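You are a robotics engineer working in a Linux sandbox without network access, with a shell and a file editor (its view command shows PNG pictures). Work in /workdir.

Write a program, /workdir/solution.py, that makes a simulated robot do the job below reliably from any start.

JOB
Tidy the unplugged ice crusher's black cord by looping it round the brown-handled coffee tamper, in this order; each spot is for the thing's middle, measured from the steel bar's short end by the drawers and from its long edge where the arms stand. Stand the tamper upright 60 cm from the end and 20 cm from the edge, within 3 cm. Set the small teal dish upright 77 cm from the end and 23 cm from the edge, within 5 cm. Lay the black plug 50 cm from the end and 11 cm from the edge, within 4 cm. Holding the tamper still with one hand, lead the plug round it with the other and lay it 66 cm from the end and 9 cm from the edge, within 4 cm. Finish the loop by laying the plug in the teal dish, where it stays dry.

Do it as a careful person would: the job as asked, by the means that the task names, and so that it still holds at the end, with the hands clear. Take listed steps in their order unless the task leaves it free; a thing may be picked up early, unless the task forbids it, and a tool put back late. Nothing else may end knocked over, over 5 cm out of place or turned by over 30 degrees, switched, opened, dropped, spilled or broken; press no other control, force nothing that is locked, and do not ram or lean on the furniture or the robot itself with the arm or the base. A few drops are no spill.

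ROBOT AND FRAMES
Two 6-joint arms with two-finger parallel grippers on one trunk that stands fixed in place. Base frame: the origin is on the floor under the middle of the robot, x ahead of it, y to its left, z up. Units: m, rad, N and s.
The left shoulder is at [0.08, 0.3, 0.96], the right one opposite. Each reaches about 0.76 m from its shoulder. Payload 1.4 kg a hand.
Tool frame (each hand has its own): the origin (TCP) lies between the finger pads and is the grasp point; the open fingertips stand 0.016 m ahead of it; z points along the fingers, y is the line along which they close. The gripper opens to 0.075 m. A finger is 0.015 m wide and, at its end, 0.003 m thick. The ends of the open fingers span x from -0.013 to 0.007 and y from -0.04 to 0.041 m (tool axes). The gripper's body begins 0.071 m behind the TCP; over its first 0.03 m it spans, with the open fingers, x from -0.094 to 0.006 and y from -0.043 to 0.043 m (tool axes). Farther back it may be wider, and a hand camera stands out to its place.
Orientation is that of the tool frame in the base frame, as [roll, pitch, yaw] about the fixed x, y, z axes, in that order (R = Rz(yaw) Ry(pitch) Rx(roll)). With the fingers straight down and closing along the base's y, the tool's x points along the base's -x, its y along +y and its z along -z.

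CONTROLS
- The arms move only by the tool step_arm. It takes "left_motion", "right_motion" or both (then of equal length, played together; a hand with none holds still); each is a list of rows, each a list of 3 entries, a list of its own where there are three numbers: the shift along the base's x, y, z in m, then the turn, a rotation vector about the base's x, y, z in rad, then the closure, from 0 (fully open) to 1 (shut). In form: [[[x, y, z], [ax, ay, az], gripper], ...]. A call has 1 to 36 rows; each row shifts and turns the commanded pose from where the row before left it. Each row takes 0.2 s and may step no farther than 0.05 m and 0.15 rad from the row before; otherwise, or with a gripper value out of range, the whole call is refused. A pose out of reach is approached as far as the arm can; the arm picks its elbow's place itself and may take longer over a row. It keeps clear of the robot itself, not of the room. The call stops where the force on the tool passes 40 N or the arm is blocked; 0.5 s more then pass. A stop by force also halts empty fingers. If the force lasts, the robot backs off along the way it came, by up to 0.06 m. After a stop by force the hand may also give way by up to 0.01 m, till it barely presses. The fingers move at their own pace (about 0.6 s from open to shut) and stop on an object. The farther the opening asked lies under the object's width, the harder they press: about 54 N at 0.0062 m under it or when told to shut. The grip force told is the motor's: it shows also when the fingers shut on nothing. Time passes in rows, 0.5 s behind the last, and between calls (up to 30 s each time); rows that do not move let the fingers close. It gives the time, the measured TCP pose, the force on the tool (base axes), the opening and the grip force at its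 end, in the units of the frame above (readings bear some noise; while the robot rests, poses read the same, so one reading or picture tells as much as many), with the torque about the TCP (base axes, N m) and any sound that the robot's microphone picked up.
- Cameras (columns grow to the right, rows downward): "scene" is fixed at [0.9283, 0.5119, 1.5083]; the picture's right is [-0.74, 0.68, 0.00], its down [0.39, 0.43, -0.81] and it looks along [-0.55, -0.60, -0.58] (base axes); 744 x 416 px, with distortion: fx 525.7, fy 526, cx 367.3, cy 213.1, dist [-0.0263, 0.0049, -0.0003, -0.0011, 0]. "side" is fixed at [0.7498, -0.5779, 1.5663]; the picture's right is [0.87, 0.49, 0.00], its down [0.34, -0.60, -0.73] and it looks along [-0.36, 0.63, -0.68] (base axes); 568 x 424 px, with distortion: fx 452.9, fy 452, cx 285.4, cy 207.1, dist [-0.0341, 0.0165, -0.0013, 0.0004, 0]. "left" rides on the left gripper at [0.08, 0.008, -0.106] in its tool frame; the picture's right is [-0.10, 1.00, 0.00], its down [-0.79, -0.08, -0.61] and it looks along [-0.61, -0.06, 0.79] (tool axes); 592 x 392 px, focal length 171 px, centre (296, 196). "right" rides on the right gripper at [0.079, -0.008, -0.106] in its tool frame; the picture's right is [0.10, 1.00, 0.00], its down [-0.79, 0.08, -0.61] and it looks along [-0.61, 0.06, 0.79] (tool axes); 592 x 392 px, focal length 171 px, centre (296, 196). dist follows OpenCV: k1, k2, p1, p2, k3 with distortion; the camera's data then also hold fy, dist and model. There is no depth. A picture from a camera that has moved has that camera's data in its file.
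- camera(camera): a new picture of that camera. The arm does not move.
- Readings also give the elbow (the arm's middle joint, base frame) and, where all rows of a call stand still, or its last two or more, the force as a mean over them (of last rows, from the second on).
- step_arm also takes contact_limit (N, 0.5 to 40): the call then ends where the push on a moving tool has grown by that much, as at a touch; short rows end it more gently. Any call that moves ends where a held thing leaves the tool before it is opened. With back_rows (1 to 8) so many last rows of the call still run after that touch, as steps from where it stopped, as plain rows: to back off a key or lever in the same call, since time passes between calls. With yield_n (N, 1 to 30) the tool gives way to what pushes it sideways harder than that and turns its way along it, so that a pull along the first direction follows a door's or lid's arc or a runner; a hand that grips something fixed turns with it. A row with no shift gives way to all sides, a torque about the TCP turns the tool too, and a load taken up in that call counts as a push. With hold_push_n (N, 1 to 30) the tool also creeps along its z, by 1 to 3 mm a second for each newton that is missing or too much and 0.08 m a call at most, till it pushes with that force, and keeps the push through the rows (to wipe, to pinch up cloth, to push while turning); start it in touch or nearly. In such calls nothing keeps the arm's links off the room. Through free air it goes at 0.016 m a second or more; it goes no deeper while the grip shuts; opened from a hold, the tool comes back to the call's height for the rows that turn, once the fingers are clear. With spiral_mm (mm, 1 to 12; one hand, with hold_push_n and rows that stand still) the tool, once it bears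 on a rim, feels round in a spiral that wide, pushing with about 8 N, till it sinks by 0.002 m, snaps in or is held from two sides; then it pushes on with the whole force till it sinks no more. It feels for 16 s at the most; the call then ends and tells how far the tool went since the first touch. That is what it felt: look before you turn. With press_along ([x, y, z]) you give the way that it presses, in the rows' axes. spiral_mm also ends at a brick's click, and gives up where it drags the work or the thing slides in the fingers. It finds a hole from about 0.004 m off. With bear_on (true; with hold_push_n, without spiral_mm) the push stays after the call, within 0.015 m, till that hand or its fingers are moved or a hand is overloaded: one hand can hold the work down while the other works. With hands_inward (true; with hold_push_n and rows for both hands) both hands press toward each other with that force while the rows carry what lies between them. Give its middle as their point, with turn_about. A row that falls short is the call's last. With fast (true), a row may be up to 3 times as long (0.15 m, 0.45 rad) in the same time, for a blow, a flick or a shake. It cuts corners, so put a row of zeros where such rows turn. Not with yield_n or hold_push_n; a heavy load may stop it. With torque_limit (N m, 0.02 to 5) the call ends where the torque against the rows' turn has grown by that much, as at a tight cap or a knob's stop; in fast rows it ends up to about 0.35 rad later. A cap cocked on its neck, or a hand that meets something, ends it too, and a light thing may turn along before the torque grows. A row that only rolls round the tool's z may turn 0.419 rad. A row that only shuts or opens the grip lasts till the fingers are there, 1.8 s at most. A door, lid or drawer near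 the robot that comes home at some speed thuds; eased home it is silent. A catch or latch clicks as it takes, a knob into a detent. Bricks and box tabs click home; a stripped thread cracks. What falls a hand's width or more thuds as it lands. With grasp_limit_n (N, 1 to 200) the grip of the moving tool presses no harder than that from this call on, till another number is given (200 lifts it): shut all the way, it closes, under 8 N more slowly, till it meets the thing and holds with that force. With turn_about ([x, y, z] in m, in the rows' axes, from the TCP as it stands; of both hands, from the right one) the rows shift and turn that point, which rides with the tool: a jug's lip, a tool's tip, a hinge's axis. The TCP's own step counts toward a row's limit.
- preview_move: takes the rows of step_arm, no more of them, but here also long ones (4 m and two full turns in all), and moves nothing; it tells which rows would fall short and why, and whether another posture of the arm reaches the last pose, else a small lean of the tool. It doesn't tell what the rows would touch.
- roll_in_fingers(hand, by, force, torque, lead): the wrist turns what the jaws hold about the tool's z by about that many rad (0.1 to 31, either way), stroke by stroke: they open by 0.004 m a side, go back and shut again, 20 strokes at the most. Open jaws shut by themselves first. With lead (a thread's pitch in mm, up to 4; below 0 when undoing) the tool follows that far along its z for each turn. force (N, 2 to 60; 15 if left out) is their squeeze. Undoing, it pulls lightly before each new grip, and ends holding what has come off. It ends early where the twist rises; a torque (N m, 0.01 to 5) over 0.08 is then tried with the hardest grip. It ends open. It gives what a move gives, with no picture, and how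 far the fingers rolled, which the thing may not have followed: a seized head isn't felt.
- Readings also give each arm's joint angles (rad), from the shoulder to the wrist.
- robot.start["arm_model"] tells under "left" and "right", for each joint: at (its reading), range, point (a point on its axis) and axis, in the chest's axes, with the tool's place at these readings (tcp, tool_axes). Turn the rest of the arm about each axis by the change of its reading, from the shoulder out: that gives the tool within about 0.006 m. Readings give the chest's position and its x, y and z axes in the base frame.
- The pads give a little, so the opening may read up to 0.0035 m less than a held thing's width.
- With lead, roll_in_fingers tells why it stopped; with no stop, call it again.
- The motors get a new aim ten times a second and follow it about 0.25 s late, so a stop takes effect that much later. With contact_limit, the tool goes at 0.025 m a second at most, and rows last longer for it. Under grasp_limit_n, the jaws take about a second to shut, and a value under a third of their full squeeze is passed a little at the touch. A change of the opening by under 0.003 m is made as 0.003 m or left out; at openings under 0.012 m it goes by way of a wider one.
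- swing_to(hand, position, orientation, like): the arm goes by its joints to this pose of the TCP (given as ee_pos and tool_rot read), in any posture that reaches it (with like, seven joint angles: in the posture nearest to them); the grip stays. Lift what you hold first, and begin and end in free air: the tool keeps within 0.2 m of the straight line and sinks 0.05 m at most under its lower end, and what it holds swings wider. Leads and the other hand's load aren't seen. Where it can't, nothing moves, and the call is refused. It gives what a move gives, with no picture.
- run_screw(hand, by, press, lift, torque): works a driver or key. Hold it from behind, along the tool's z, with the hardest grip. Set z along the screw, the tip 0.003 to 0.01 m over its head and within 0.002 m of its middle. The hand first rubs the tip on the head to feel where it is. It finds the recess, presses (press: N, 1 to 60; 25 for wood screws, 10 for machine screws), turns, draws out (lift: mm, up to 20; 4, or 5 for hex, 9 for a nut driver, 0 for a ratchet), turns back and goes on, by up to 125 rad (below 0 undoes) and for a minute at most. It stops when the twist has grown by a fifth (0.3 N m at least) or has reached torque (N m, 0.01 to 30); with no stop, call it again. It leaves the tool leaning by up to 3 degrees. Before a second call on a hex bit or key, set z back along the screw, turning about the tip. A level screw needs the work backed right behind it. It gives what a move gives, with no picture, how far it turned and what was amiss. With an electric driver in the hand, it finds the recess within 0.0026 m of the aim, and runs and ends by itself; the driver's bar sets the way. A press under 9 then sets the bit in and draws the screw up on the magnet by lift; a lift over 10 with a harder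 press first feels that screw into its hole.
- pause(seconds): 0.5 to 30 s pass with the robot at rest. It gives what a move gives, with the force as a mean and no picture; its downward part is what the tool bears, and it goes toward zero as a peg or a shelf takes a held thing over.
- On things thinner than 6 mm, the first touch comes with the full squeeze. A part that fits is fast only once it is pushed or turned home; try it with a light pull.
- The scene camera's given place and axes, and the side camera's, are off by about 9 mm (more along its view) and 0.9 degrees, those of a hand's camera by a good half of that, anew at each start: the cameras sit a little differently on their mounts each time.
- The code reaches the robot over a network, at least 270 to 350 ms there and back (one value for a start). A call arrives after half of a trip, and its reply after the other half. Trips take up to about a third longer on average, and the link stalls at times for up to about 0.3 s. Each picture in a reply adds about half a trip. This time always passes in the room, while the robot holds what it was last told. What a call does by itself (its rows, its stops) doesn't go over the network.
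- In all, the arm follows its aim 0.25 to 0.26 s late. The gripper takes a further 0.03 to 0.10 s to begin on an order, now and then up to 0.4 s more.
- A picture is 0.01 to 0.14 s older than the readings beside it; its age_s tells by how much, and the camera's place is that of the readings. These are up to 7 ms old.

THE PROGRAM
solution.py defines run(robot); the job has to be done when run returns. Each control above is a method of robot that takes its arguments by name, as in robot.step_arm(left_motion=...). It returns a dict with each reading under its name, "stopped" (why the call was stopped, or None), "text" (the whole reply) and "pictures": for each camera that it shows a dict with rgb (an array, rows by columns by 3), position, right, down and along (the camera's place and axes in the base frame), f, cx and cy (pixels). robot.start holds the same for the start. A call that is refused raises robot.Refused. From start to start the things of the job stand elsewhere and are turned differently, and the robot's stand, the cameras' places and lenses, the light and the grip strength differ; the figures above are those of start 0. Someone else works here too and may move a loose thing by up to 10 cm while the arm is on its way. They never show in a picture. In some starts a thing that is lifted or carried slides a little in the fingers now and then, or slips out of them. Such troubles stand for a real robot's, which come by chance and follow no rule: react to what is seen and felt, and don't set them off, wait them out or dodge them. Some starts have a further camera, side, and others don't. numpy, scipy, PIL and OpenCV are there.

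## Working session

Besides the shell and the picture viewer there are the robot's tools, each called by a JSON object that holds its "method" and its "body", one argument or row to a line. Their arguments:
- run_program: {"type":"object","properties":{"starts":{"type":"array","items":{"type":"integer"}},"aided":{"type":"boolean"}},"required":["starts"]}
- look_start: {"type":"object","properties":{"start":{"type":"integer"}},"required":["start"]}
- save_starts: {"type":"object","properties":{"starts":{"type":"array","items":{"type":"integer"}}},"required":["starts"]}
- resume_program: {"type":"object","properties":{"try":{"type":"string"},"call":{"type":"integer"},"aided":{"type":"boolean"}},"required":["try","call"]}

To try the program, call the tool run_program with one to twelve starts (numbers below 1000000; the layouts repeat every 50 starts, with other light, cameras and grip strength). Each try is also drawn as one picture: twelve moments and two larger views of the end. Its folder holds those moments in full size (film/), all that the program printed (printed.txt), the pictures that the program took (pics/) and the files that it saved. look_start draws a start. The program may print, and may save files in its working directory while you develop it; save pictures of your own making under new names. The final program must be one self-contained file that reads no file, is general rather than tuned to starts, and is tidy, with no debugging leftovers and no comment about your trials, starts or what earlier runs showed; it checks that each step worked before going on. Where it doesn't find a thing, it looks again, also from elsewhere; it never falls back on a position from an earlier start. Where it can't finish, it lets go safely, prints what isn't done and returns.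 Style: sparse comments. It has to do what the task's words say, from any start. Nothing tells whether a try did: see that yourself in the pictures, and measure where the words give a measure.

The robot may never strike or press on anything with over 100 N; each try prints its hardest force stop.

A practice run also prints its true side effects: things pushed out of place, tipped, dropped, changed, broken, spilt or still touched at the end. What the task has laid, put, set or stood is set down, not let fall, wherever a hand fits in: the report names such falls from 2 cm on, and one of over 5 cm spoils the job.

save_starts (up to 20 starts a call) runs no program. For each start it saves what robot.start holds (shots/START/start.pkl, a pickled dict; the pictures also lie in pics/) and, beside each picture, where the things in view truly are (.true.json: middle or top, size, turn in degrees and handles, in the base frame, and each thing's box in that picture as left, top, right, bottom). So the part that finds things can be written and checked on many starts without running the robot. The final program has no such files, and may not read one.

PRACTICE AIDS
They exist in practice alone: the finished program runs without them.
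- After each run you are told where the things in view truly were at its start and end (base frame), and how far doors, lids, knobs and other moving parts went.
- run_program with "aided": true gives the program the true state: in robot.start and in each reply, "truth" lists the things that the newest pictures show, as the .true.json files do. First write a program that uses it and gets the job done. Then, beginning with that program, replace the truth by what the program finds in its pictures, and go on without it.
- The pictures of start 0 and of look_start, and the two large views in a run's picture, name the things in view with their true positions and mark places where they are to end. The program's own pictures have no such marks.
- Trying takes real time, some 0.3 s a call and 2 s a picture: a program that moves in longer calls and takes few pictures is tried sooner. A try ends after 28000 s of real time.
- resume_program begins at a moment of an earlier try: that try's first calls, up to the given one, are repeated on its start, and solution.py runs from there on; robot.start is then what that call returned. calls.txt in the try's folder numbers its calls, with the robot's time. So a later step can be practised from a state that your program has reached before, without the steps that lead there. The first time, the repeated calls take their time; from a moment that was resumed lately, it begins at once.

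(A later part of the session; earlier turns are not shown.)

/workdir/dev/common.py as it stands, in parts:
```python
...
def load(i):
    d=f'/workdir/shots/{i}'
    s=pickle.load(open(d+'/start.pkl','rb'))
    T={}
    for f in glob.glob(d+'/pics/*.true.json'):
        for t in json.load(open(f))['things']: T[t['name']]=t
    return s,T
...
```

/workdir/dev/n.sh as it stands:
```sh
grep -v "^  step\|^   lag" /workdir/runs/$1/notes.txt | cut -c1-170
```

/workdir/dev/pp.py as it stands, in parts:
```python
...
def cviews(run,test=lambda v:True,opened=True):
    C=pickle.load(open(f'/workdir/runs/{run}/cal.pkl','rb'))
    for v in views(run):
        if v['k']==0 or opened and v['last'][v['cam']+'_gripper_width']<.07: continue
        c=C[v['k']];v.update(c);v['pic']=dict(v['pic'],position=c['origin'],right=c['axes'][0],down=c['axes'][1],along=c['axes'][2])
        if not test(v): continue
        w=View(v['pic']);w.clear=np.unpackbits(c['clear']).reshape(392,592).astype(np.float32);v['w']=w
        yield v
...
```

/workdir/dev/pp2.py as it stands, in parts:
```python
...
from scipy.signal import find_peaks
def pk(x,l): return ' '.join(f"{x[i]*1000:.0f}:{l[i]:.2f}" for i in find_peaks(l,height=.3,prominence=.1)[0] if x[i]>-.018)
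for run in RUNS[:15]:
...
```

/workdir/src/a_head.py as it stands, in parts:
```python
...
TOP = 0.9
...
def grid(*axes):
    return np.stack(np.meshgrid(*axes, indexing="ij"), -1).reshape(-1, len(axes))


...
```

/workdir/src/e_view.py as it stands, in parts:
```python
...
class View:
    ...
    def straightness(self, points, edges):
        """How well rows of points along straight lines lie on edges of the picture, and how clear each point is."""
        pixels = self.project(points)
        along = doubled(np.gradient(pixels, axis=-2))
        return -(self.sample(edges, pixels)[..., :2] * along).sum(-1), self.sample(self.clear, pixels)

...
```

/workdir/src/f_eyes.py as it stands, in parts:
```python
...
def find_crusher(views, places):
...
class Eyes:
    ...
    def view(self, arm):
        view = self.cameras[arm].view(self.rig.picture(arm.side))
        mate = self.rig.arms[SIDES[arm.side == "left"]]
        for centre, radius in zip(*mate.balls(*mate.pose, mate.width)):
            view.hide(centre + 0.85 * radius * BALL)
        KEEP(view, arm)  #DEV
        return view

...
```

{"method": "run_program", "body": {
  "starts": [120,101,102,103,107,108],
  "aided": true
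}}

```text
start 120: the program ran to its end; ended at 465 s after 245 calls; force stops 1, the hardest at 40 N; side effects: tamper is still touched; picture: runs/024_start120/film.png
truly, at the start (base frame, m): coffee tamper middle [0.502, -0.124, 0.944], turned 15.0 degrees; steel bar top top [0.78, 0.4, 0.9], turned -90.0 degrees; olive dish middle [0.583, 0.275, 0.918], turned 88.0 degrees; ice crusher plug middle [0.642, -0.34, 0.921], turned -46.0 degrees; copper jigger middle [0.5, -0.45, 0.943], turned 90.0 degrees; ice crusher cord middle [0.599, -0.274, 0.913]; spoon drawer middle [0.623, -0.45, 0.722], slid to 0.0 (shut 0.0, open 0.46); ice maker flap middle [0.391, 0.615, 0.671], turned to -0.0 degrees (shut 0.0, open 95.0)
truly, at the end (base frame, m): coffee tamper middle [0.603, -0.14, 0.944], turned 15.0 degrees; steel bar top top [0.78, 0.4, 0.9], turned -90.0 degrees; olive dish middle [0.631, 0.042, 0.918], turned 102.0 degrees; ice crusher plug middle [0.516, -0.099, 0.916], turned 23.0 degrees; ice crusher cord middle [0.582, -0.229, 0.966]; ice crusher middle [0.845, -0.15, 1.06], turned 90.0 degrees; crushed ice bin middle [0.889, -0.15, 0.973], turned 90.0 degrees; copper jigger middle [0.5, -0.45, 0.943], turned 90.0 degrees; ice crusher hopper drawer middle [0.877, -0.15, 1.161], slid to 0.0 (shut 0.0, open 0.17); ice crusher switch middle [0.963, -0.095, 1.079], turned to -0.0 degrees (shut 0.0, open 44.0); spoon drawer middle [0.623, -0.45, 0.722], slid to 0.0 (shut 0.0, open 0.46); juice carton middle [0.512, 0.071, 0.596], turned -93.0 degrees
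truly, parts that move: spoon drawer slides from 0 (shut) to 460 (open) mm: 0 at the start, 0 to 0 on the way, 0 at the end; ice maker flap turns from 0 (shut) to 95 (open) degrees: -0 at the start, -0 to -0 on the way, -0 at the end; ice crusher hopper drawer slides from 0 (shut) to 170 (open) mm: 0 at the start, 0 to 0 on the way, 0 at the end; ice crusher switch turns from 0 (shut) to 44 (open) degrees: -0 at the start, -0 to -0 on the way, -0 at the end
start [236 401] th 222 true [237 403  21]
hand0 [109 697] th 115 true [109 703  18]
hand1 [ 64 738] th -6 true [ 63 745  19]
bend [ 87 571] th -152 true [ 85 578  20]
wrap 136.0 0.119
S3 [139 498] th -68 true [138 504  20]
wrap 98.0
S4 [112 639] th -61 true [111 644  16]
Not done: the right hand can't move the plug

start 101: the program ran to its end; ended at 167 s after 85 calls; force stops 0; side effects: ice crusher plug was dropped, not set down; picture: runs/024_start101/film.png
truly, at the start (base frame, m): coffee tamper middle [0.417, 0.108, 0.944], turned 78.0 degrees; steel bar top top [0.68, 0.4, 0.9], turned -90.0 degrees; olive dish middle [0.589, 0.13, 0.918], turned -64.0 degrees; ice crusher plug middle [0.471, -0.355, 0.92], turned -54.0 degrees; copper jigger middle [0.4, -0.45, 0.943], turned 90.0 degrees; lid middle [0.412, 0.278, 0.711], turned -89.0 degrees; ice crusher cord middle [0.474, -0.269, 0.91]; fork middle [0.404, -0.563, 0.696], turned -108.0 degrees; teaspoon middle [0.392, -0.325, 0.692], turned -78.0 degrees; lid middle [0.412, 0.071, 0.711], turned -93.0 degrees; spoon drawer middle [0.523, -0.45, 0.722], slid to 0.0 (shut 0.0, open 0.46)
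truly, at the end (base frame, m): coffee tamper middle [0.445, 0.167, 0.944], turned 88.0 degrees; steel bar top top [0.68, 0.4, 0.9], turned -90.0 degrees; olive dish middle [0.589, 0.13, 0.918], turned -64.0 degrees; ice crusher plug middle [0.272, -0.242, 0.796], turned 98.0 degrees; ice crusher cord middle [0.44, -0.217, 0.906]; ice crusher middle [0.745, -0.15, 1.06], turned 90.0 degrees; ice crusher hopper drawer middle [0.777, -0.15, 1.161], slid to 0.0 (shut 0.0, open 0.17)
truly, parts that move: spoon drawer slides from 0 (shut) to 460 (open) mm: 0 at the start, 0 to 0 on the way, -0 at the end; ice crusher hopper drawer slides from 0 (shut) to 170 (open) mm: 0 at the start, 0 to 0 on the way, 0 at the end; ice crusher switch turns from 0 (shut) to 44 (open) degrees: -0 at the start, -0 to -0 on the way, -0 at the end
start [165 387] th 212 true [166 388  20]
carry stopped in row 9 (left hand): the held thing left the tool; the commanded pose is now the measured one
carry fell short
Not done: the plug and its cord were not found

start 102: the program ran to its end; ended at 60 s after 24 calls; force stops 0; side effects: none; picture: runs/024_start102/film.png
truly, at the start (base frame, m): coffee tamper middle [0.469, -0.032, 0.944], turned 42.0 degrees; steel bar top top [0.68, 0.4, 0.9], turned -90.0 degrees; olive dish middle [0.392, 0.292, 0.918], turned -46.0 degrees; ice crusher plug middle [0.586, -0.219, 0.921], turned 149.0 degrees; copper jigger middle [0.4, -0.45, 0.943], turned 90.0 degrees; lid middle [0.412, 0.278, 0.711], turned -89.0 degrees; lid middle [0.415, 0.188, 0.711], turned -92.0 degrees; fork middle [0.404, -0.563, 0.696], turned -108.0 degrees; teaspoon middle [0.392, -0.325, 0.692], turned -78.0 degrees; lid middle [0.412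, 0.071, 0.711], turned -93.0 degrees; spoon drawer middle [0.523, -0.45, 0.722], slid to 0.0 (shut 0.0, open 0.46)
truly, at the end (base frame, m): coffee tamper middle [0.469, -0.032, 0.944], turned 42.0 degrees; steel bar top top [0.68, 0.4, 0.9], turned -90.0 degrees; olive dish middle [0.392, 0.292, 0.918], turned -46.0 degrees; ice crusher plug middle [0.586, -0.219, 0.921], turned 149.0 degrees; copper jigger middle [0.4, -0.45, 0.943], turned 90.0 degrees; ice crusher middle [0.745, -0.15, 1.06], turned 90.0 degrees; ice crusher hopper drawer middle [0.777, -0.15, 1.161], slid to 0.0 (shut 0.0, open 0.17); ice crusher cord middle [0.614, -0.108, 0.926]
truly, parts that move: spoon drawer slides from 0 (shut) to 460 (open) mm: 0 at the start, 0 to 0 on the way, 0 at the end; ice crusher hopper drawer slides from 0 (shut) to 170 (open) mm: 0 at the start, 0 to 0 on the way, 0 at the end
Not done: the plug and its cord were not found

start 103: the program ran to its end; ended at 487 s after 230 calls; force stops 0; side effects: ice crusher plug is still touched; ice crusher cord is still touched; picture: runs/024_start103/film.png
truly, at the start (base frame, m): coffee tamper middle [0.522, 0.104, 0.944], turned -60.0 degrees; steel bar top top [0.78, 0.5, 0.9], turned -90.0 degrees; olive dish middle [0.646, 0.31, 0.918], turned 173.0 degrees; ice crusher plug middle [0.616, -0.18, 0.919], turned 54.0 degrees; copper jigger middle [0.5, -0.35, 0.943], turned 90.0 degrees; spoon drawer middle [0.623, -0.35, 0.722], slid to 0.0 (shut 0.0, open 0.46); juice carton middle [0.515, 0.288, 0.596], turned -92.0 degrees; ice crusher cord middle [0.646, -0.174, 0.93]; juice carton middle [0.512, 0.378, 0.596], turned -89.0 degrees; juice carton middle [0.512, 0.171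, 0.596], turned -93.0 degrees; juice cupboard door middle [0.41, 0.189, 0.474], turned to 0.0 degrees (shut 0.0, open 105.0)
truly, at the end (base frame, m): coffee tamper middle [0.506, 0.295, 0.944], turned -61.0 degrees; steel bar top top [0.78, 0.5, 0.9], turned -90.0 degrees; olive dish middle [0.646, 0.31, 0.918], turned 173.0 degrees; ice crusher plug middle [0.454, -0.029, 0.98], turned 65.0 degrees; ice crusher cord middle [0.546, -0.067, 0.966]; copper jigger middle [0.5, -0.35, 0.943], turned 90.0 degrees; lid middle [0.512, 0.171, 0.711], turned -93.0 degrees; ice crusher middle [0.845, -0.05, 1.06], turned 90.0 degrees; lid middle [0.515, 0.288, 0.711], turned -92.0 degrees; crushed ice bin middle [0.889, -0.05, 0.973], turned 90.0 degrees; juice carton middle [0.512, 0.171, 0.596], turned -93.0 degrees
truly, parts that move: spoon drawer slides from 0 (shut) to 460 (open) mm: 0 at the start, 0 to 0 on the way, 0 at the end; juice cupboard door turns from 0 (shut) to 105 (open) degrees: 0 at the start, 0 to 0 on the way, 0 at the end; ice crusher hopper drawer slides from 0 (shut) to 170 (open) mm: 0 at the start, 0 to 0 on the way, 0 at the end; napkin drawer slides from 0 (shut) to 460 (open) mm: 0 at the start, 0 to 0 on the way, 0 at the end
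start [213 463] th 322 true [211 463  19]
carry fell short
hand0 [136 410] th -125 true [135 411  16]
missed plug 0.0
missed plug 0.0006
carry fell short
hand1 [109 602] th 297 true [107 605  19]
hand2 [ 81 691] th 342 true [ 79 690  16]
missed plug 0.0031
carry fell short
hand3 [ 46 587] th 124 true [ 46 590  23]
carry fell short
Not done: the plug slipped or is caught

start 107: the program ran to its end; ended at 494 s after 261 calls; force stops 0; side effects: none; picture: runs/024_start107/film.png
truly, at the start (base frame, m): coffee tamper middle [0.481, -0.041, 0.944], turned 29.0 degrees; steel bar top top [0.73, 0.4, 0.9], turned -90.0 degrees; olive dish middle [0.603, 0.257, 0.918], turned 42.0 degrees; ice crusher plug middle [0.6, -0.27, 0.921], turned 125.0 degrees; copper jigger middle [0.45, -0.45, 0.943], turned 90.0 degrees; spoon drawer middle [0.573, -0.45, 0.722], slid to 0.0 (shut 0.0, open 0.46); ice crusher cord middle [0.634, -0.154, 0.913]; ice maker flap middle [0.341, 0.615, 0.671], turned to -0.0 degrees (shut 0.0, open 95.0)
truly, at the end (base frame, m): coffee tamper middle [0.559, -0.124, 0.944], turned 21.0 degrees; steel bar top top [0.73, 0.4, 0.9], turned -90.0 degrees; olive dish middle [0.579, 0.039, 0.918], turned 38.0 degrees; ice crusher plug middle [0.579, 0.024, 0.934], turned -24.0 degrees; copper jigger middle [0.45, -0.45, 0.943], turned 90.0 degrees; ice crusher cord middle [0.605, -0.113, 0.928]; teaspoon middle [0.442, -0.325, 0.692], turned -78.0 degrees
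truly, parts that move: spoon drawer slides from 0 (shut) to 460 (open) mm: 0 at the start, 0 to 0 on the way, 0 at the end; ice maker flap turns from 0 (shut) to 95 (open) degrees: -0 at the start, -0 to -0 on the way, -0 at the end; ice crusher hopper drawer slides from 0 (shut) to 170 (open) mm: 0 at the start, 0 to 0 on the way, 0 at the end
start [249 467] th 38 true [245 473  21]
hand0 [ 97 731] th -60 true [ 91 731  21]
bend [ 68 572] th -40 true [ 66 579  22]
wrap -226.0 0.041
S3 [106 478] th -35 true [105 485  22]
wrap 98.0
S4 [102 630] th -64 true [ 95 639  21]
S4 [ 78 669] th -86 true [ 76 674  21]
S5 [261 789] th -73 true [224 767  34] tamper [204 619] dish [224 782]

start 108: the program ran to its end; ended at 517 s after 277 calls; force stops 0; side effects: none; picture: runs/024_start108/film.png
truly, at the start (base frame, m): coffee tamper middle [0.479, -0.011, 0.944], turned -62.0 degrees; steel bar top top [0.78, 0.5, 0.9], turned -90.0 degrees; olive dish middle [0.538, 0.213, 0.918], turned 11.0 degrees; ice crusher plug middle [0.61, -0.111, 0.92], turned -136.0 degrees; copper jigger middle [0.5, -0.35, 0.943], turned 90.0 degrees; spoon drawer middle [0.623, -0.35, 0.722], slid to 0.0 (shut 0.0, open 0.46); bar spoon middle [0.661, -0.32, 0.689], turned -97.0 degrees; ice crusher cord middle [0.627, -0.017, 0.912]; juice cupboard door middle [0.41, 0.189, 0.474], turned to 0.0 degrees (shut 0.0, open 105.0)
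truly, at the end (base frame, m): coffee tamper middle [0.605, -0.048, 0.944], turned -52.0 degrees; steel bar top top [0.78, 0.5, 0.9], turned -90.0 degrees; olive dish middle [0.633, 0.132, 0.918], turned 9.0 degrees; ice crusher plug middle [0.638, 0.129, 0.932], turned -17.0 degrees; copper jigger middle [0.5, -0.35, 0.943], turned 90.0 degrees; lid middle [0.515, 0.288, 0.711], turned -92.0 degrees; ice crusher cord middle [0.622, -0.053, 0.933]
truly, parts that move: spoon drawer slides from 0 (shut) to 460 (open) mm: 0 at the start, 0 to 0 on the way, 0 at the end; juice cupboard door turns from 0 (shut) to 105 (open) degrees: 0 at the start, 0 to 0 on the way, 0 at the end; ice crusher hopper drawer slides from 0 (shut) to 170 (open) mm: 0 at the start, 0 to 0 on the way, 0 at the end; napkin drawer slides from 0 (shut) to 460 (open) mm: 0 at the start, 0 to 0 on the way, 0 at the end
start [203 537] th 135 true [205 532  20]
carry stopped in row 5 (right hand): the held thing left the tool; the commanded pose is now the measured one
hand0 [188 522] th 121 true [187 522  20]
hand1 [ 61 736] th -24 true [ 60 736  20]
bend [ 84 594] th -90 true [ 82 590  20]
wrap 143.0 0.109
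S3 [113 482] th -63 true [110 483  20]
wrap 94.0
S4 [ 64 651] th -44 true [ 63 647  20]
S5 [242 780] th -89 true [233 772  32] tamper [200 595] dish [228 775]
```

```bash
cd /workdir && export OMP_NUM_THREADS=1 && sh dev/n.sh 024_start102 | tail -8; sed -n '/== hand0/,$p' runs/024_start101/notes.txt | cut -c1-150 | head -50; python3 dev/saw.py 024_start102 2-7; cp view/m.png view/m2.png; python3 dev/saw.py 024_start101 11-19
```

```text
saw 6 tamper 0.48 [162 709] was None  err [ 7. 16.]
saw 6 dish 0.28 [  75 1019] was None  err [-3.  2.]
saw 6 jigger 0.48 [ 94 290] was None  err [ 8. 15.]
== start
cord 0.26 140 plug -55
cord 0.23 -300 plug 61
== hand0
twists [212. 202. -18. -18.  -8.  22.  22.] lean [0. 0. 0. 0. 0. 0. 0.] 5.742
twists [212. 202. -18. -18.  -8.  22.  22.] lean [0. 0. 0. 0. 0. 0. 0.] 5.742
plan plug right 5.742 tilt 40.0 y [-0.919 -0.379 -0.11 ]
  step right 18 t 67.0 [0.4592, -0.3315, 0.9912] F [-0.7, -1.4, 0.8] w 0.075 0.0 
saw 14 plug 0.55 [163 384] was [165 387] 215 err [2. 5.]
  step right 3 t 69.9 [0.4591, -0.3314, 0.991] F [-0.1, -1.0, 1.3] w 0.075 0.1 
  step right 4 t 71.6 [0.467, -0.3405, 0.9578] F [0.4, 0.2, 1.3] w 0.075 0.0 
  step right 3 t 73.0 [0.4716, -0.355, 0.9296] F [0.4, 0.5, 2.2] w 0.075 0.0 
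  step right 3 t 74.6 [0.4713, -0.3552, 0.929] F [-3.1, -0.7, 0.5] w 0.056 53.4 
  step right 2 t 76.4 [0.4699, -0.3561, 0.9304] F [0.5, 0.4, -2.2] w 0.056 51.5 
  step right 5 t 78.2 [0.4615, -0.3492, 0.961] F [-7.0, -2.6, -1.4] w 0.056 49.9 
   lag [-0.001 -0.001  0.003]
  step right 5 t 80.0 [0.4353, -0.3335, 0.9594] F [5.9, 1.9, -0.3] w 0.056 50.0 
   lag [ 0.001  0.    -0.001]
  step right 5 t 82.0 [0.4228, -0.3285, 0.9593] F [5.9, 2.2, -1.1] w 0.056 49.6 
   lag [-0.001  0.    -0.001]
  step right 5 t 83.8 [0.4129, -0.3248, 0.9613] F [-1.3, -0.2, -1.5] w 0.055 48.0 
   lag [-0.001 -0.001  0.   ]
  step right 5 t 85.7 [0.4014, -0.3208, 0.9677] F [-6.1, -0.2, -3.7] w 0.055 48.1 
   lag [-0.003 -0.002  0.006]
  step right 5 t 87.6 [0.3925, -0.3157, 0.9674] F [-0.2, 0.0, -1.2] w 0.055 48.4 
   lag [-0.002 -0.002  0.005]
  step right 5 t 89.5 [0.3839, -0.309, 0.9647] F [8.3, 0.4, 2.7] w 0.055 48.4 
   lag [-0.001 -0.001  0.002]
  step right 5 t 91.3 [0.3727, -0.3035, 0.9653] F [-0.8, 0.5, -3.0] w 0.055 47.9 
   lag [-0.002 -0.002  0.003]
  step right 5 t 93.1 [0.3589, -0.2952, 0.9653] F [7.6, -0.6, 1.7] w 0.055 48.8 
   lag [-0.001 -0.002  0.003]
  step right 5 t 95.0 [0.3505, -0.2889, 0.9656] F [0.3, 0.2, -0.4] w 0.055 48.0 
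   lag [-0.001 -0.002  0.004]
  step right 5 t 96.8 [0.3408, -0.2803, 0.9684] F [-2.1, 3.1, -0.2] w 0.055 48.0 
   lag [-0.001 -0.001  0.006]
  step right 5 t 98.6 [0.3289, -0.2718, 0.9612] F [2.5, 0.2, 1.2] w 0.055 48.6 
   lag [ 0.    -0.001  0.001]
  step right 5 t 100.4 [0.2831, -0.2535, 0.9627] F [4.0, -2.0, 0.6] w 0.055 48.1 
   lag [ 0.001 -0.003  0.004]
  step right 5 t 102.3 [0.2272, -0.2294, 0.9641] F [2.0, 0.1, 0.7] w 0.055 48.5 
   lag [ 0.004 -0.004  0.005]
  step right 5 t 103.3 [0.2237, -0.228, 0.9643] F [1.8, -0.8, -1.0] w 0.055 48.3  right hand out of reach, approached as far as the arm can: row 1 (ro
   lag [ 0.02  -0.045  0.006]
  step right 4 t 104.9 [0.2406, -0.2686, 0.9699] F [-0.8, 5.1, -2.4] w 0.055 48.0 
  step right 4 t 106.5 [0.2414, -0.2702, 0.9472] F [0.7, 0.9, 0.4] w 0.055 47.8 
  step right 3 t 108.6 [0.2413, -0.27, 0.9471] F [1.2, -0.1, 0.4] w 0.075 0.1 
  step right 6 t 110.7 [0.2346, -0.2931, 0.9997] F [-0.6, 3.9, -1.8] w 0.075 0.0  right hand out of reach, approached as far as the arm can: row 6 (ro
  step right 3 t 112.1 [0.2344, -0.2934, 0.9998] F [-0.5, 3.4, -1.4] w 0.075 0.0 
saw 17 plug 0.25 [ 10 511] was [-65 467] 0 err [48. 19.]
  step right 19 t 118.3 [0.2241, -0.2729, 1.0136] F [-1.9, -1.0, -3.3] w 0.075 0.0 
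saw 18 plug 0.25 [  7 569] was [-65 467] -2 err [44. 77.]
  step right 8 t 123.2 [0.274, -0.2332, 1.0538] F [-0.1, 1.2, -0.6] w 0.075 0.1 
```

View /workdir/view/m2.png

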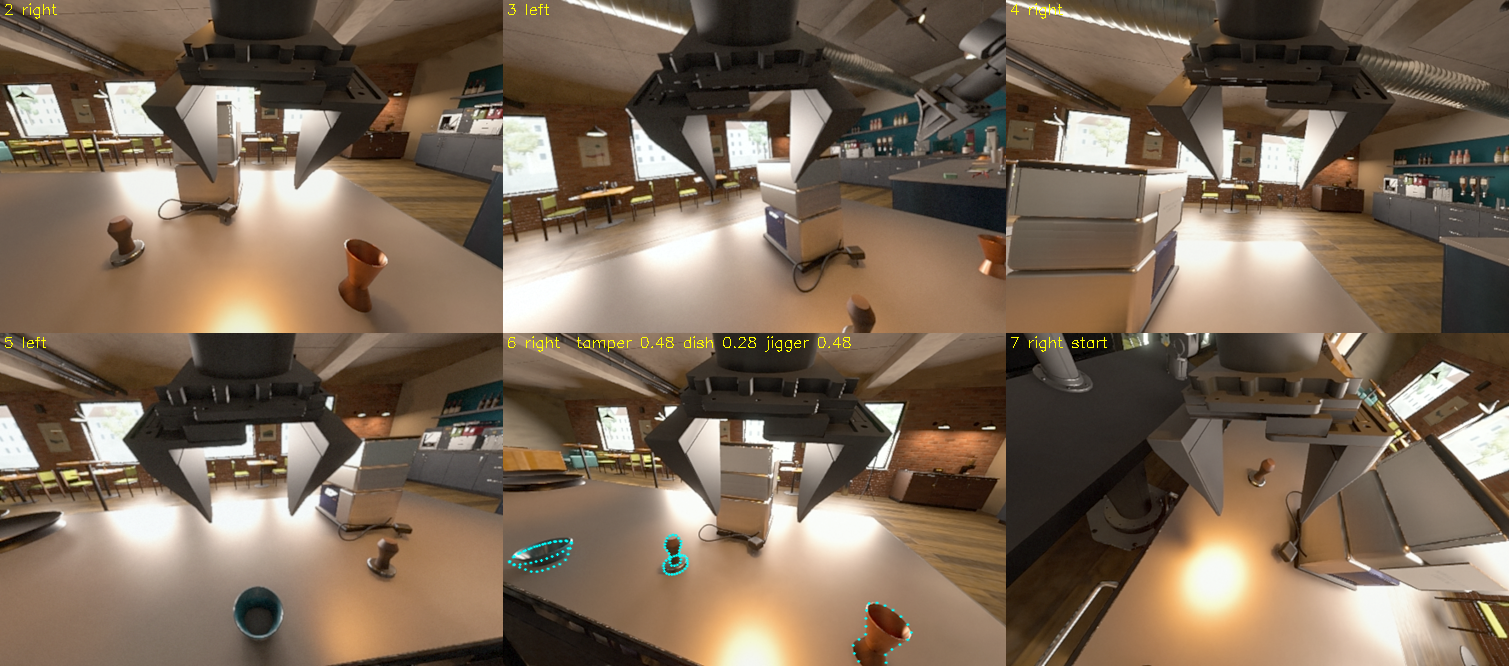

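View /workdir/view/m.png

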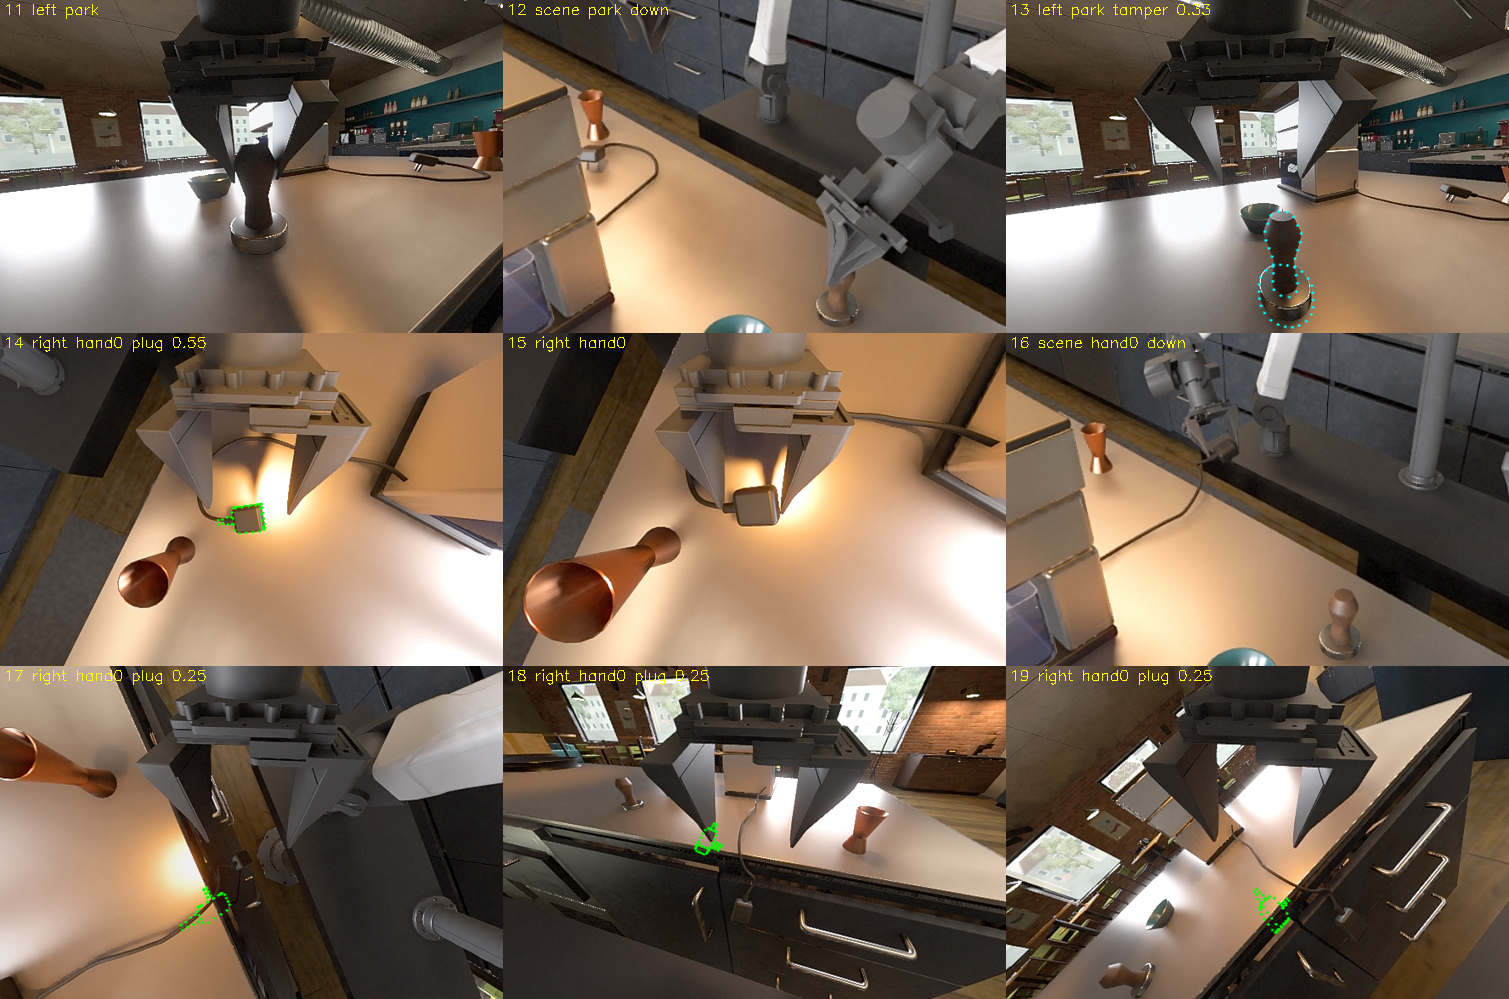

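```bash
cd /workdir && export OMP_NUM_THREADS=1 && grep -h "out of reach" runs/024_*/notes.txt | cut -c1-420 | head -8; grep -c "out of reach" runs/02[0-4]_*/notes.txt | grep -v ":0"; cat > dev/q1.py <<'E'
from pp import *
from scipy.signal import find_peaks
def edge(view, starts, along):
    fit, clear = view.straightness(starts[:, None] + np.linspace(0, 1, 120)[:, None] * along, view.edges)
    return (fit * clear).sum(1) / np.maximum(clear.sum(1), 40)
def pk(x,l): return ' '.join(f"{x[i]*1000:.0f}:{l[i]:.2f}" for i in find_peaks(l,height=.22,prominence=.1)[0] if x[i]>-.02)
for run in sys.argv[1:]:
    W=[]
    for v in cviews(run,lambda v:v['tag']==''):
        o=[run[4:],v['k'],v['origin'].round(2),np.degrees(v['turned']).round(1),round(v['support'])]
        c=v['T']['steel bar top']['top'];xs=np.arange(.2,.62,.001);w=v['w'];W.append(w)
        l=edge(w,grid(xs,[w.origin[1]-.3],[TOP]),np.array([0,.6,0]));o+=[v['cam'][0],pk(xs-c[0]+.36,l)]
        if v['cam']=='right':
            ys=np.arange(-1,-.3,.001);l=edge(w,grid([c[0]-.34],ys,[TOP]),np.array([.45,0,0]));o+=['END',pk(ys-c[1]+1.143,l)]
            O=np.array([c[0]-.36,c[1]-1.143,TOP])
            at,s=find_crusher(W[-2:],O+grid(np.arange(.1,.55,.005),np.arange(.2,1.1,.005),[0]));o+=['CR',((at-[c[0]-.04,c[1]-.55,TOP])*1000).round()[:2],round(s,2)]
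        print(*o)
E
python3 dev/q1.py 024_start102 024_start101; grep "^  step" runs/024_start102/notes.txt | head -8 | cut -c1-120;  python3 dev/saw.py 024_start102 1,2,8-11
```

```text
  step right 6 t 11.7 [0.4735, -0.3883, 1.2019] F [-1.3, 0.8, -0.9] w 0.075 0.1  right hand out of reach, approached as far as the arm can: row 6 (row 6: joint 4 at its end (1 is at the shoulder); short by 0.012 m and 0.035 rad)
  step right 5 t 103.3 [0.2237, -0.228, 0.9643] F [1.8, -0.8, -1.0] w 0.055 48.3  right hand out of reach, approached as far as the arm can: row 1 (row 1: the arm would meet the robot's body; short by 0.009 m and 0.0 rad)
  step right 6 t 110.7 [0.2346, -0.2931, 0.9997] F [-0.6, 3.9, -1.8] w 0.075 0.0  right hand out of reach, approached as far as the arm can: row 6 (row 6: joint 4 at its end (1 is at the shoulder); short by 0.006 m and 0.0 rad)
  step right 6 t 100.2 [0.571, -0.197, 1.0038] F [4.4, 1.3, 1.4] w 0.029 0.1  right hand out of reach, approached as far as the arm can: row 6 (row 6: joint 4 at its end (1 is at the shoulder); short by 0.012 m and 0.0 rad)
  step right 3 t 240.8 [0.5007, -0.0273, 0.9511] F [0.8, 0.7, -0.9] w 0.064 0.1  right hand out of reach, approached as far as the arm can: row 1 (row 1: the arm can't take that pose from this posture; short by 0.0 m and 0.105 rad)
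  step right 4 t 399.7 [0.4577, -0.0581, 0.9727] F [-4.0, -2.4, -5.6] w 0.04 51.4  right hand out of reach, approached as far as the arm can: row 3 (row 3: joint 4 at its end (1 is at the shoulder); short by 0.008 m and 0.0 rad)
  step right 5 t 405.1 [0.4372, -0.0605, 0.9779] F [-4.9, -1.5, -2.1] w 0.064 0.1  right hand out of reach, approached as far as the arm can: row 3 (row 3: joint 4 at its end (1 is at the shoulder); short by 0.011 m and 0.0 rad)
  step right 4 t 151.6 [0.4937, -0.1081, 0.957] F [-5.6, -3.6, -0.9] w 0.0 0.1  right hand out of reach, approached as far as the arm can: row 4 (row 4: the arm would meet the other arm; short by 0.011 m and 0.0 rad)
runs/020_start3/notes.txt:2
runs/021_start0/notes.txt:1
runs/021_start10/notes.txt:2
runs/021_start20/notes.txt:1
runs/021_start62/notes.txt:2
runs/021_start81/notes.txt:1
runs/022_start77/notes.txt:3
runs/022_start96/notes.txt:5
runs/023_start110/notes.txt:1
runs/024_start101/notes.txt:3
runs/024_start103/notes.txt:4
runs/024_start107/notes.txt:4
runs/024_start108/notes.txt:1
runs/024_start120/notes.txt:1
start102 1 [0.24 0.28 1.16] [ 2.4 -0.2 -0.9] 1788 l -14:0.48 -8:0.50 2:0.42 6:0.33
start102 2 [ 0.24 -0.28  1.16] [ 3.5 -7.6 -3.5] 2317 r  END 9:0.59 CR [19. 23.] 0.17
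start102 3 [0.34 0.19 1.23] [0.3 0.1 0.3] 1988 l 
start102 4 [ 0.36 -0.37  1.21] [ 0.2  0.1 -0.2] 3361 r  END 36:0.48 CR [-13.   7.] 0.17
start102 5 [0.21 0.31 1.21] [-0.1 -0.5  0.3] 1844 l 2:0.28 6:0.49 10:0.35
start102 6 [ 0.22 -0.28  1.2 ] [ 0.3 -0.2 -0.1] 1902 r -5:0.25 1:0.45 3:0.36 7:0.30 11:0.32 END 17:0.59 CR [2. 5.] 0.2
start101 1 [0.24 0.28 1.16] [-2.6  2.2  2.6] 2769 l -16:0.48 -10:0.58 -4:0.54 1:0.47
start101 2 [ 0.23 -0.3   1.15] [ 1.5 -3.6 -2.7] 2454 r  END 14:0.62 CR [-8.  6.] 0.23
start101 3 [0.33 0.2  1.22] [0.3 0.2 0. ] 2389 l 
start101 4 [ 0.34 -0.37  1.22] [-0.1  0.  -0.4] 4032 r  END 12:0.69 27:0.27 CR [-6.  3.] 0.23
start101 5 [0.22 0.31 1.21] [-0.2 -0.5 -0.1] 2709 l -3:0.46 3:0.52
start101 6 [ 0.21 -0.29  1.2 ] [-0.1 -0.2 -0.3] 2613 r -15:0.30 -8:0.33 2:0.38 6:0.50 10:0.30 END 9:0.71 CR [-5.  5.] 0.23
  step left 1 t 1.3 [0.3061, 0.3012, 1.0314] F [-1.1, 0.0, 0.2] w 0.075 0.1 
  step right 1 t 2.4 [0.2362, -0.4603, 1.0323] F [-0.9, 0.3, 0.0] w 0.075 0.0 
  step left 5 t 4.3 [0.3548, 0.2491, 1.1068] F [3.3, -0.9, 1.7] w 0.075 0.0 
  step right 7 t 6.6 [0.3588, -0.3001, 1.1041] F [-2.7, -0.5, -3.4] w 0.075 0.1 
  step left 10 t 10.9 [0.4541, 0.1409, 1.2195] F [-1.2, 0.0, 0.2] w 0.075 0.1 
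  step right 9 t 13.8 [0.4897, -0.4043, 1.1913] F [0.0, 0.3, 0.2] w 0.075 0.0 
  step left 7 t 17.7 [0.3356, 0.2988, 1.1604] F [-0.9, -0.9, -2.2] w 0.075 0.0 
  step right 7 t 20.1 [0.339, -0.2752, 1.1411] F [-3.5, -1.2, -6.3] w 0.075 0.0 
```

View /workdir/view/m.png

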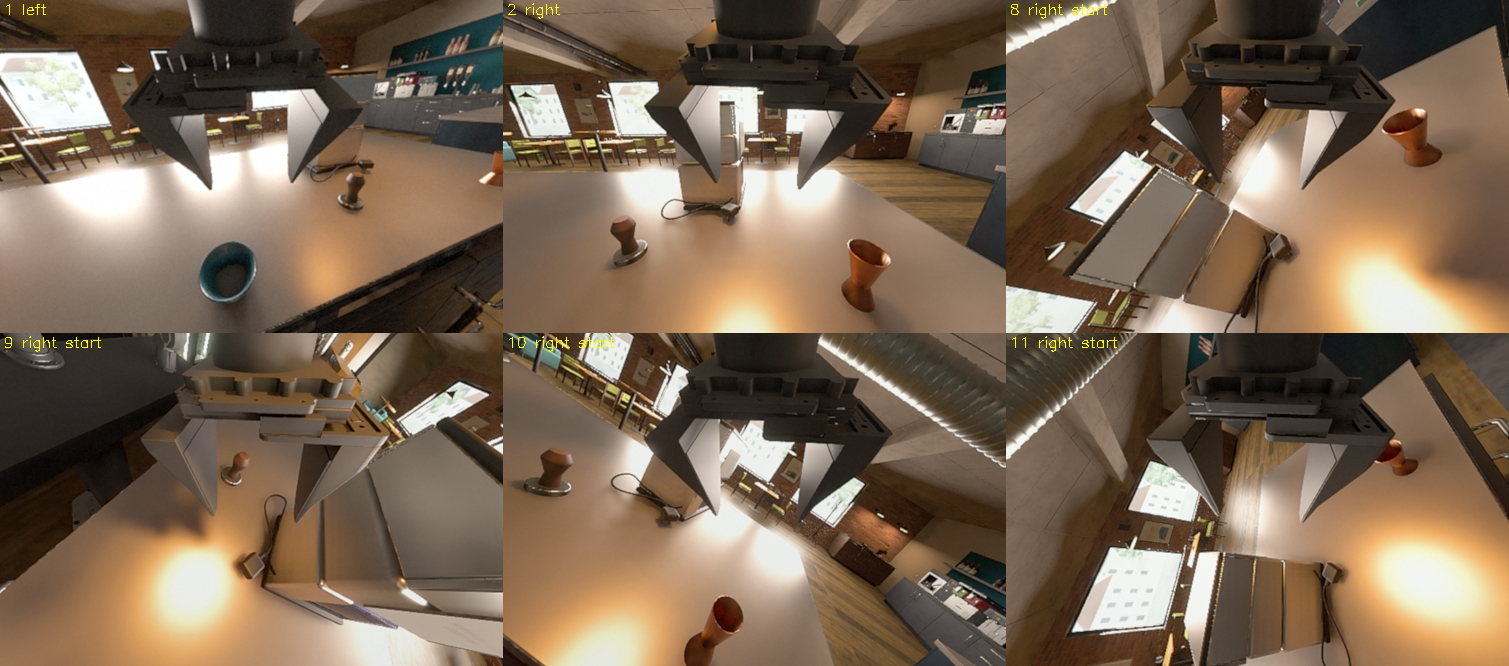

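```bash
cd /workdir && export OMP_NUM_THREADS=1 && grep -c "left the tool" runs/0*/notes.txt | grep -v ":0" | tr '\n' ' '; ls runs/0*/notes.txt | wc -l; sh dev/n.sh 024_start103 | sed -n '/== hand0/,$p' | cut -c1-130; python3 - <<'E'
import pickle
L=pickle.load(open('/workdir/runs/024_start103/log.pkl','rb'))
print([(k,list(e[1]['pictures'])[0][0],e[0]) for k,e in enumerate(L) if k>8])
E
```

```text
runs/019_start5/notes.txt:1 runs/021_start0/notes.txt:1 runs/021_start10/notes.txt:1 runs/024_start101/notes.txt:1 runs/024_start108/notes.txt:1 47
== hand0
twists [322. 312. 192. 202. 202. 202. 242. 242.] lean [ 0.  0. 30. 29. 42. 43. 27. 16.] 37.609
twists [322. 312. 192. 202. 202. 202. 242. 242.] lean [ 0.  0. 30. 29. 42. 43. 27. 16.] 37.609
plan plug right 37.609 tilt 44.0 y [-0.596  0.761  0.256]
saw 12 plug 0.41 [213 468] was [213 463] 325 err [1. 4.]
saw 15 plug 0.4 [137 410] was [180 448] 247 err [ 2. -2.]
saw 17 plug 0.4 [136 410] was [137 410] 236 err [ 0. -2.]
cord 0.31 -244 plug 236
saw 17 plug 0.3 [136 410] was None -125 err [ 0. -2.]
hand0 [136 410] th -125 true [135 411  16]
way fails
way fails
way fails
== hand1
twists [-125. -125.  -45.  -35.  -35.] lean [ 0.  0.  0. 10. 10.] 1.028
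way fails
twists [-125. -125.  -45.  -35.  -35.] lean [ 0.  0.  0. 10. 10.] 1.028
plan plug right 1.028 tilt 16.0 y [-0.876  0.4   -0.27 ]
saw 19 plug 0.32 [159 432] was [136 410] -149 err [ 0. -1.]
twists [-149. -139.  -59.  -69.  -69.] lean [0. 0. 0. 0. 0.] 2.303
plan plug right 2.303 tilt 52.0 y [-0.279  0.959  0.04 ]
saw 20 plug 0.32 [182 447] was [159 432] -161 err [ 1. 21.]
twists [-161. -151.  -51.  -61.  -61.] lean [ 0.  0. 10.  0.  0.] 2.463
plan plug right 2.463 tilt 52.0 y [-0.152  0.969 -0.194]
saw 21 plug 0.4 [183 438] was [182 447] -171 err [-10.  18.]
saw 23 plug 0.28 [206 408] was [183 438] -185 err [-19.  19.]
saw 24 plug 0.29 [278 505] was [183 438] -194 err [ 54. 116.]
saw 25 plug 0.29 [199 404] was [183 438] -177 err [-26.  15.]
saw 26 plug 0.3 [225 388] was [183 438] -176 err [ 1. -1.]
twists [-176. -166.  -36.  -36.  -36.] lean [0. 0. 0. 0. 0.] 0.897
plan plug right 0.897 tilt 48.0 y [0.782 0.619 0.071]
saw 27 plug 0.51 [230 387] was [225 388] -182 err [ 5. -2.]
saw 29 plug 0.39 [247 371] was [230 387] -198 err [4. 3.]
twists [-198. -188.  -58.  -58.  -58.] lean [0. 0. 0. 0. 0.] 3.509
plan plug right 3.509 tilt 52.0 y [0.765 0.642 0.044]
saw 30 plug 0.42 [260 363] was [247 371] -29 err [13. -3.]
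twists [-29. -29. -49. -19. -19.] lean [0. 0. 0. 0. 0.] 2.88
plan plug right 2.88 tilt 52.0 y [0.377 0.921 0.094]
saw 31 plug 0.55 [267 351] was [260 363] -30 err [11. -5.]
saw 34 plug 0.44 [121 595] was [ 91 613] -68 err [ 14. -11.]
saw 36 plug 0.34 [109 602] was [121 595] -63 err [ 1. -4.]
cord 0.31 340 plug -63
saw 36 plug 0.34 [109 602] was None 297 err [ 1. -4.]
hand1 [109 602] th 297 true [107 605  19]
== hand2
twists [297. 287. 117. 117. 197. 197.] lean [ 0.  0. 33. 33. 18. 11.] 6.529
twists [297. 287. 127. 127. 187. 187.] lean [ 0.  0. 36. 36.  0.  0.] 9.642
twists [297. 287. 117. 117. 197. 197.] lean [ 0.  0. 33. 33. 18. 11.] 6.506
plan plug right 6.506 tilt 44.0 y [-0.938 -0.293 -0.187]
saw 38 plug 0.48 [108 605] was [109 602] 290 err [ 1. -1.]
saw 41 plug 0.41 [103 710] was [119 704] 166 err [4. 1.]
saw 43 plug 0.35 [ 81 691] was [103 710] 162 err [ 1. -0.]
cord 0.36 372 plug 162
saw 43 plug 0.32 [ 81 691] was None 342 err [ 1. -0.]
hand2 [ 81 691] th 342 true [ 79 690  16]
== hand3
twists [342. 332. 112. 112. 122. 122.] lean [ 0. 17.  0.  0. 18. 18.] 5.398
twists [342. 332. 212. 212. 232. 232.] lean [ 0.  0. 14. 14.  6.  6.] 8.747
twists [342. 332. 112. 112. 122. 122.] lean [ 0. 17.  0.  0. 18. 18.] 5.398
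plan plug right 5.398 tilt 40.0 y [-0.373 -0.927  0.031]
saw 45 plug 0.46 [ 77 694] was [ 81 691] 328 err [-1. -1.]
saw 47 plug 0.27 [ 58 678] was [ 77 694] 308 err [-7. 14.]
saw 48 plug 0.31 [ 63 660] was [ 77 694] 315 err [-1. -4.]
twists [315. 315.  95.  95. 115. 115.] lean [ 0.  0.  0.  0. 30. 30.] 6.391
plan plug right 6.391 tilt 24.0 y [-0.606 -0.781 -0.149]
saw 49 plug 0.43 [ 66 660] was [ 63 660] 140 err [ 2. -4.]
saw 52 plug 0.24 [ 36 578] was [ 50 590] 6 err [-10. -13.]
saw 53 plug 0.38 [ 47 590] was [ 50 590] 19 err [ 0. -1.]
saw 55 plug 0.36 [ 46 586] was [ 47 590] 129 err [-1. -5.]
cord 0.33 300 plug 129
saw 55 plug 0.31 [ 46 587] was None 124 err [-1. -4.]
hand3 [ 46 587] th 124 true [ 46 590  23]
twists [124. 124. -36. -46. -26.  -6.  -6.] lean [ 0.  0. 10. 61. 54. 17. 17.] 8.027
== bend
twists [124. 124. -36. -46. -26.  -6.  -6.] lean [ 0.  0. 10. 61. 54. 17. 17.] 8.025
plan plug left 8.025 tilt 48.0 y [-0.513  0.847 -0.138]
saw 57 plug 0.27 [ 36 575] was [ 46 587] 238 err [8. 1.]
saw 58 plug 0.22 [ 33 569] was [ 46 587] 131 err [-10. -34.]
saw 59 plug 0.28 [ 45 604] was [ 46 587] 126 err [3. 1.]
saw 60 plug 0.34 [ 46 599] was [ 46 587] 107 err [ 3. -4.]
[(9, 'l', 'park'), (10, 's', 'park down'), (11, 'l', 'park'), (12, 'r', 'hand0'), (13, 'r', 'hand0'), (14, 's', 'hand0 down'), (15, 'r', 'hand0'), (16, 'r', 'hand0'), (17, 'r', 'hand0'), (18, 's', 'hand0'), (19, 'r', 'hand1'), (20, 'r', 'hand1'), (21, 'r', 'hand1'), (22, 'r', 'hand1'), (23, 'r', 'hand1'), (24, 'r', 'hand1'), (25, 'r', 'hand1'), (26, 'r', 'hand1'), (27, 'r', 'hand1'), (28, 'r', 'hand1'), (29, 'r', 'hand1'), (30, 'r', 'hand1'), (31, 'r', 'hand1'), (32, 'r', 'hand1'), (33, 's', 'hand1 down'), (34, 'r', 'hand1'), (35, 'r', 'hand1'), (36, 'r', 'hand1'), (37, 's', 'hand1'), (38, 'r', 'hand2'),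 (39, 'r', 'hand2'), (40, 's', 'hand2 down'), (41, 'r', 'hand2'), (42, 'r', 'hand2'), (43, 'r', 'hand2'), (44, 's', 'hand2'), (45, 'r', 'hand3'), (46, 'r', 'hand3'), (47, 'r', 'hand3'), (48, 'r', 'hand3'), (49, 'r', 'hand3'), (50, 'r', 'hand3'), (51, 's', 'hand3 down'), (52, 'r', 'hand3'), (53, 'r', 'hand3'), (54, 'r', 'hand3'), (55, 'r', 'hand3'), (56, 's', 'hand3'), (57, 'l', 'bend'), (58, 'l', 'bend'), (59, 'l', 'bend'), (60, 'l', 'bend'), (61, 'l', 'bend')]
```

```bash
cd /workdir && export OMP_NUM_THREADS=1 && SC=.7 python3 dev/saw.py 024_start103 6,12,13,14,17,18,19,20,21,27,33,36,37,40,43,44,51,55,56,61 4; grep -B3 -A1 "lag \[" runs/024_start103/notes.txt | awk '/lag/{l=$0; gsub(/[\[\]]/," ",l); split(l,a," "); if (a[2]*a[2]+a[3]*a[3]+a[4]*a[4]>0.0006) print prev "\n" $0} {prev=$0}' | cut -c1-250
```

```text
  step right 5 t 94.3 [0.5861, -0.206, 0.9623] F [4.6, 5.1, -1.2] w 0.005 50.7 
   lag [ 0.023  0.023 -0.001]
  step right 5 t 235.0 [0.4782, -0.0225, 0.9699] F [5.6, -8.7, -0.6] w 0.04 50.7 
   lag [ 0.034 -0.008  0.012]
  step right 5 t 295.9 [0.4159, -0.0604, 0.9634] F [6.5, 1.5, -1.0] w 0.041 46.4 
   lag [0.025 0.001 0.004]
  step right 5 t 398.3 [0.4515, -0.0579, 0.9654] F [15.0, 4.5, 1.7] w 0.04 51.5 
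   lag [ 0.041 -0.     0.008]
  step left 5 t 483.4 [0.4238, -0.0531, 0.9709] F [5.2, -0.5, -0.4] w 0.04 51.2 
   lag [0.025 0.004 0.012]
  step left 5 t 485.3 [0.4241, -0.0406, 0.9872] F [14.4, -6.8, -1.4] w 0.04 50.7 
   lag [0.045 0.006 0.027]
```

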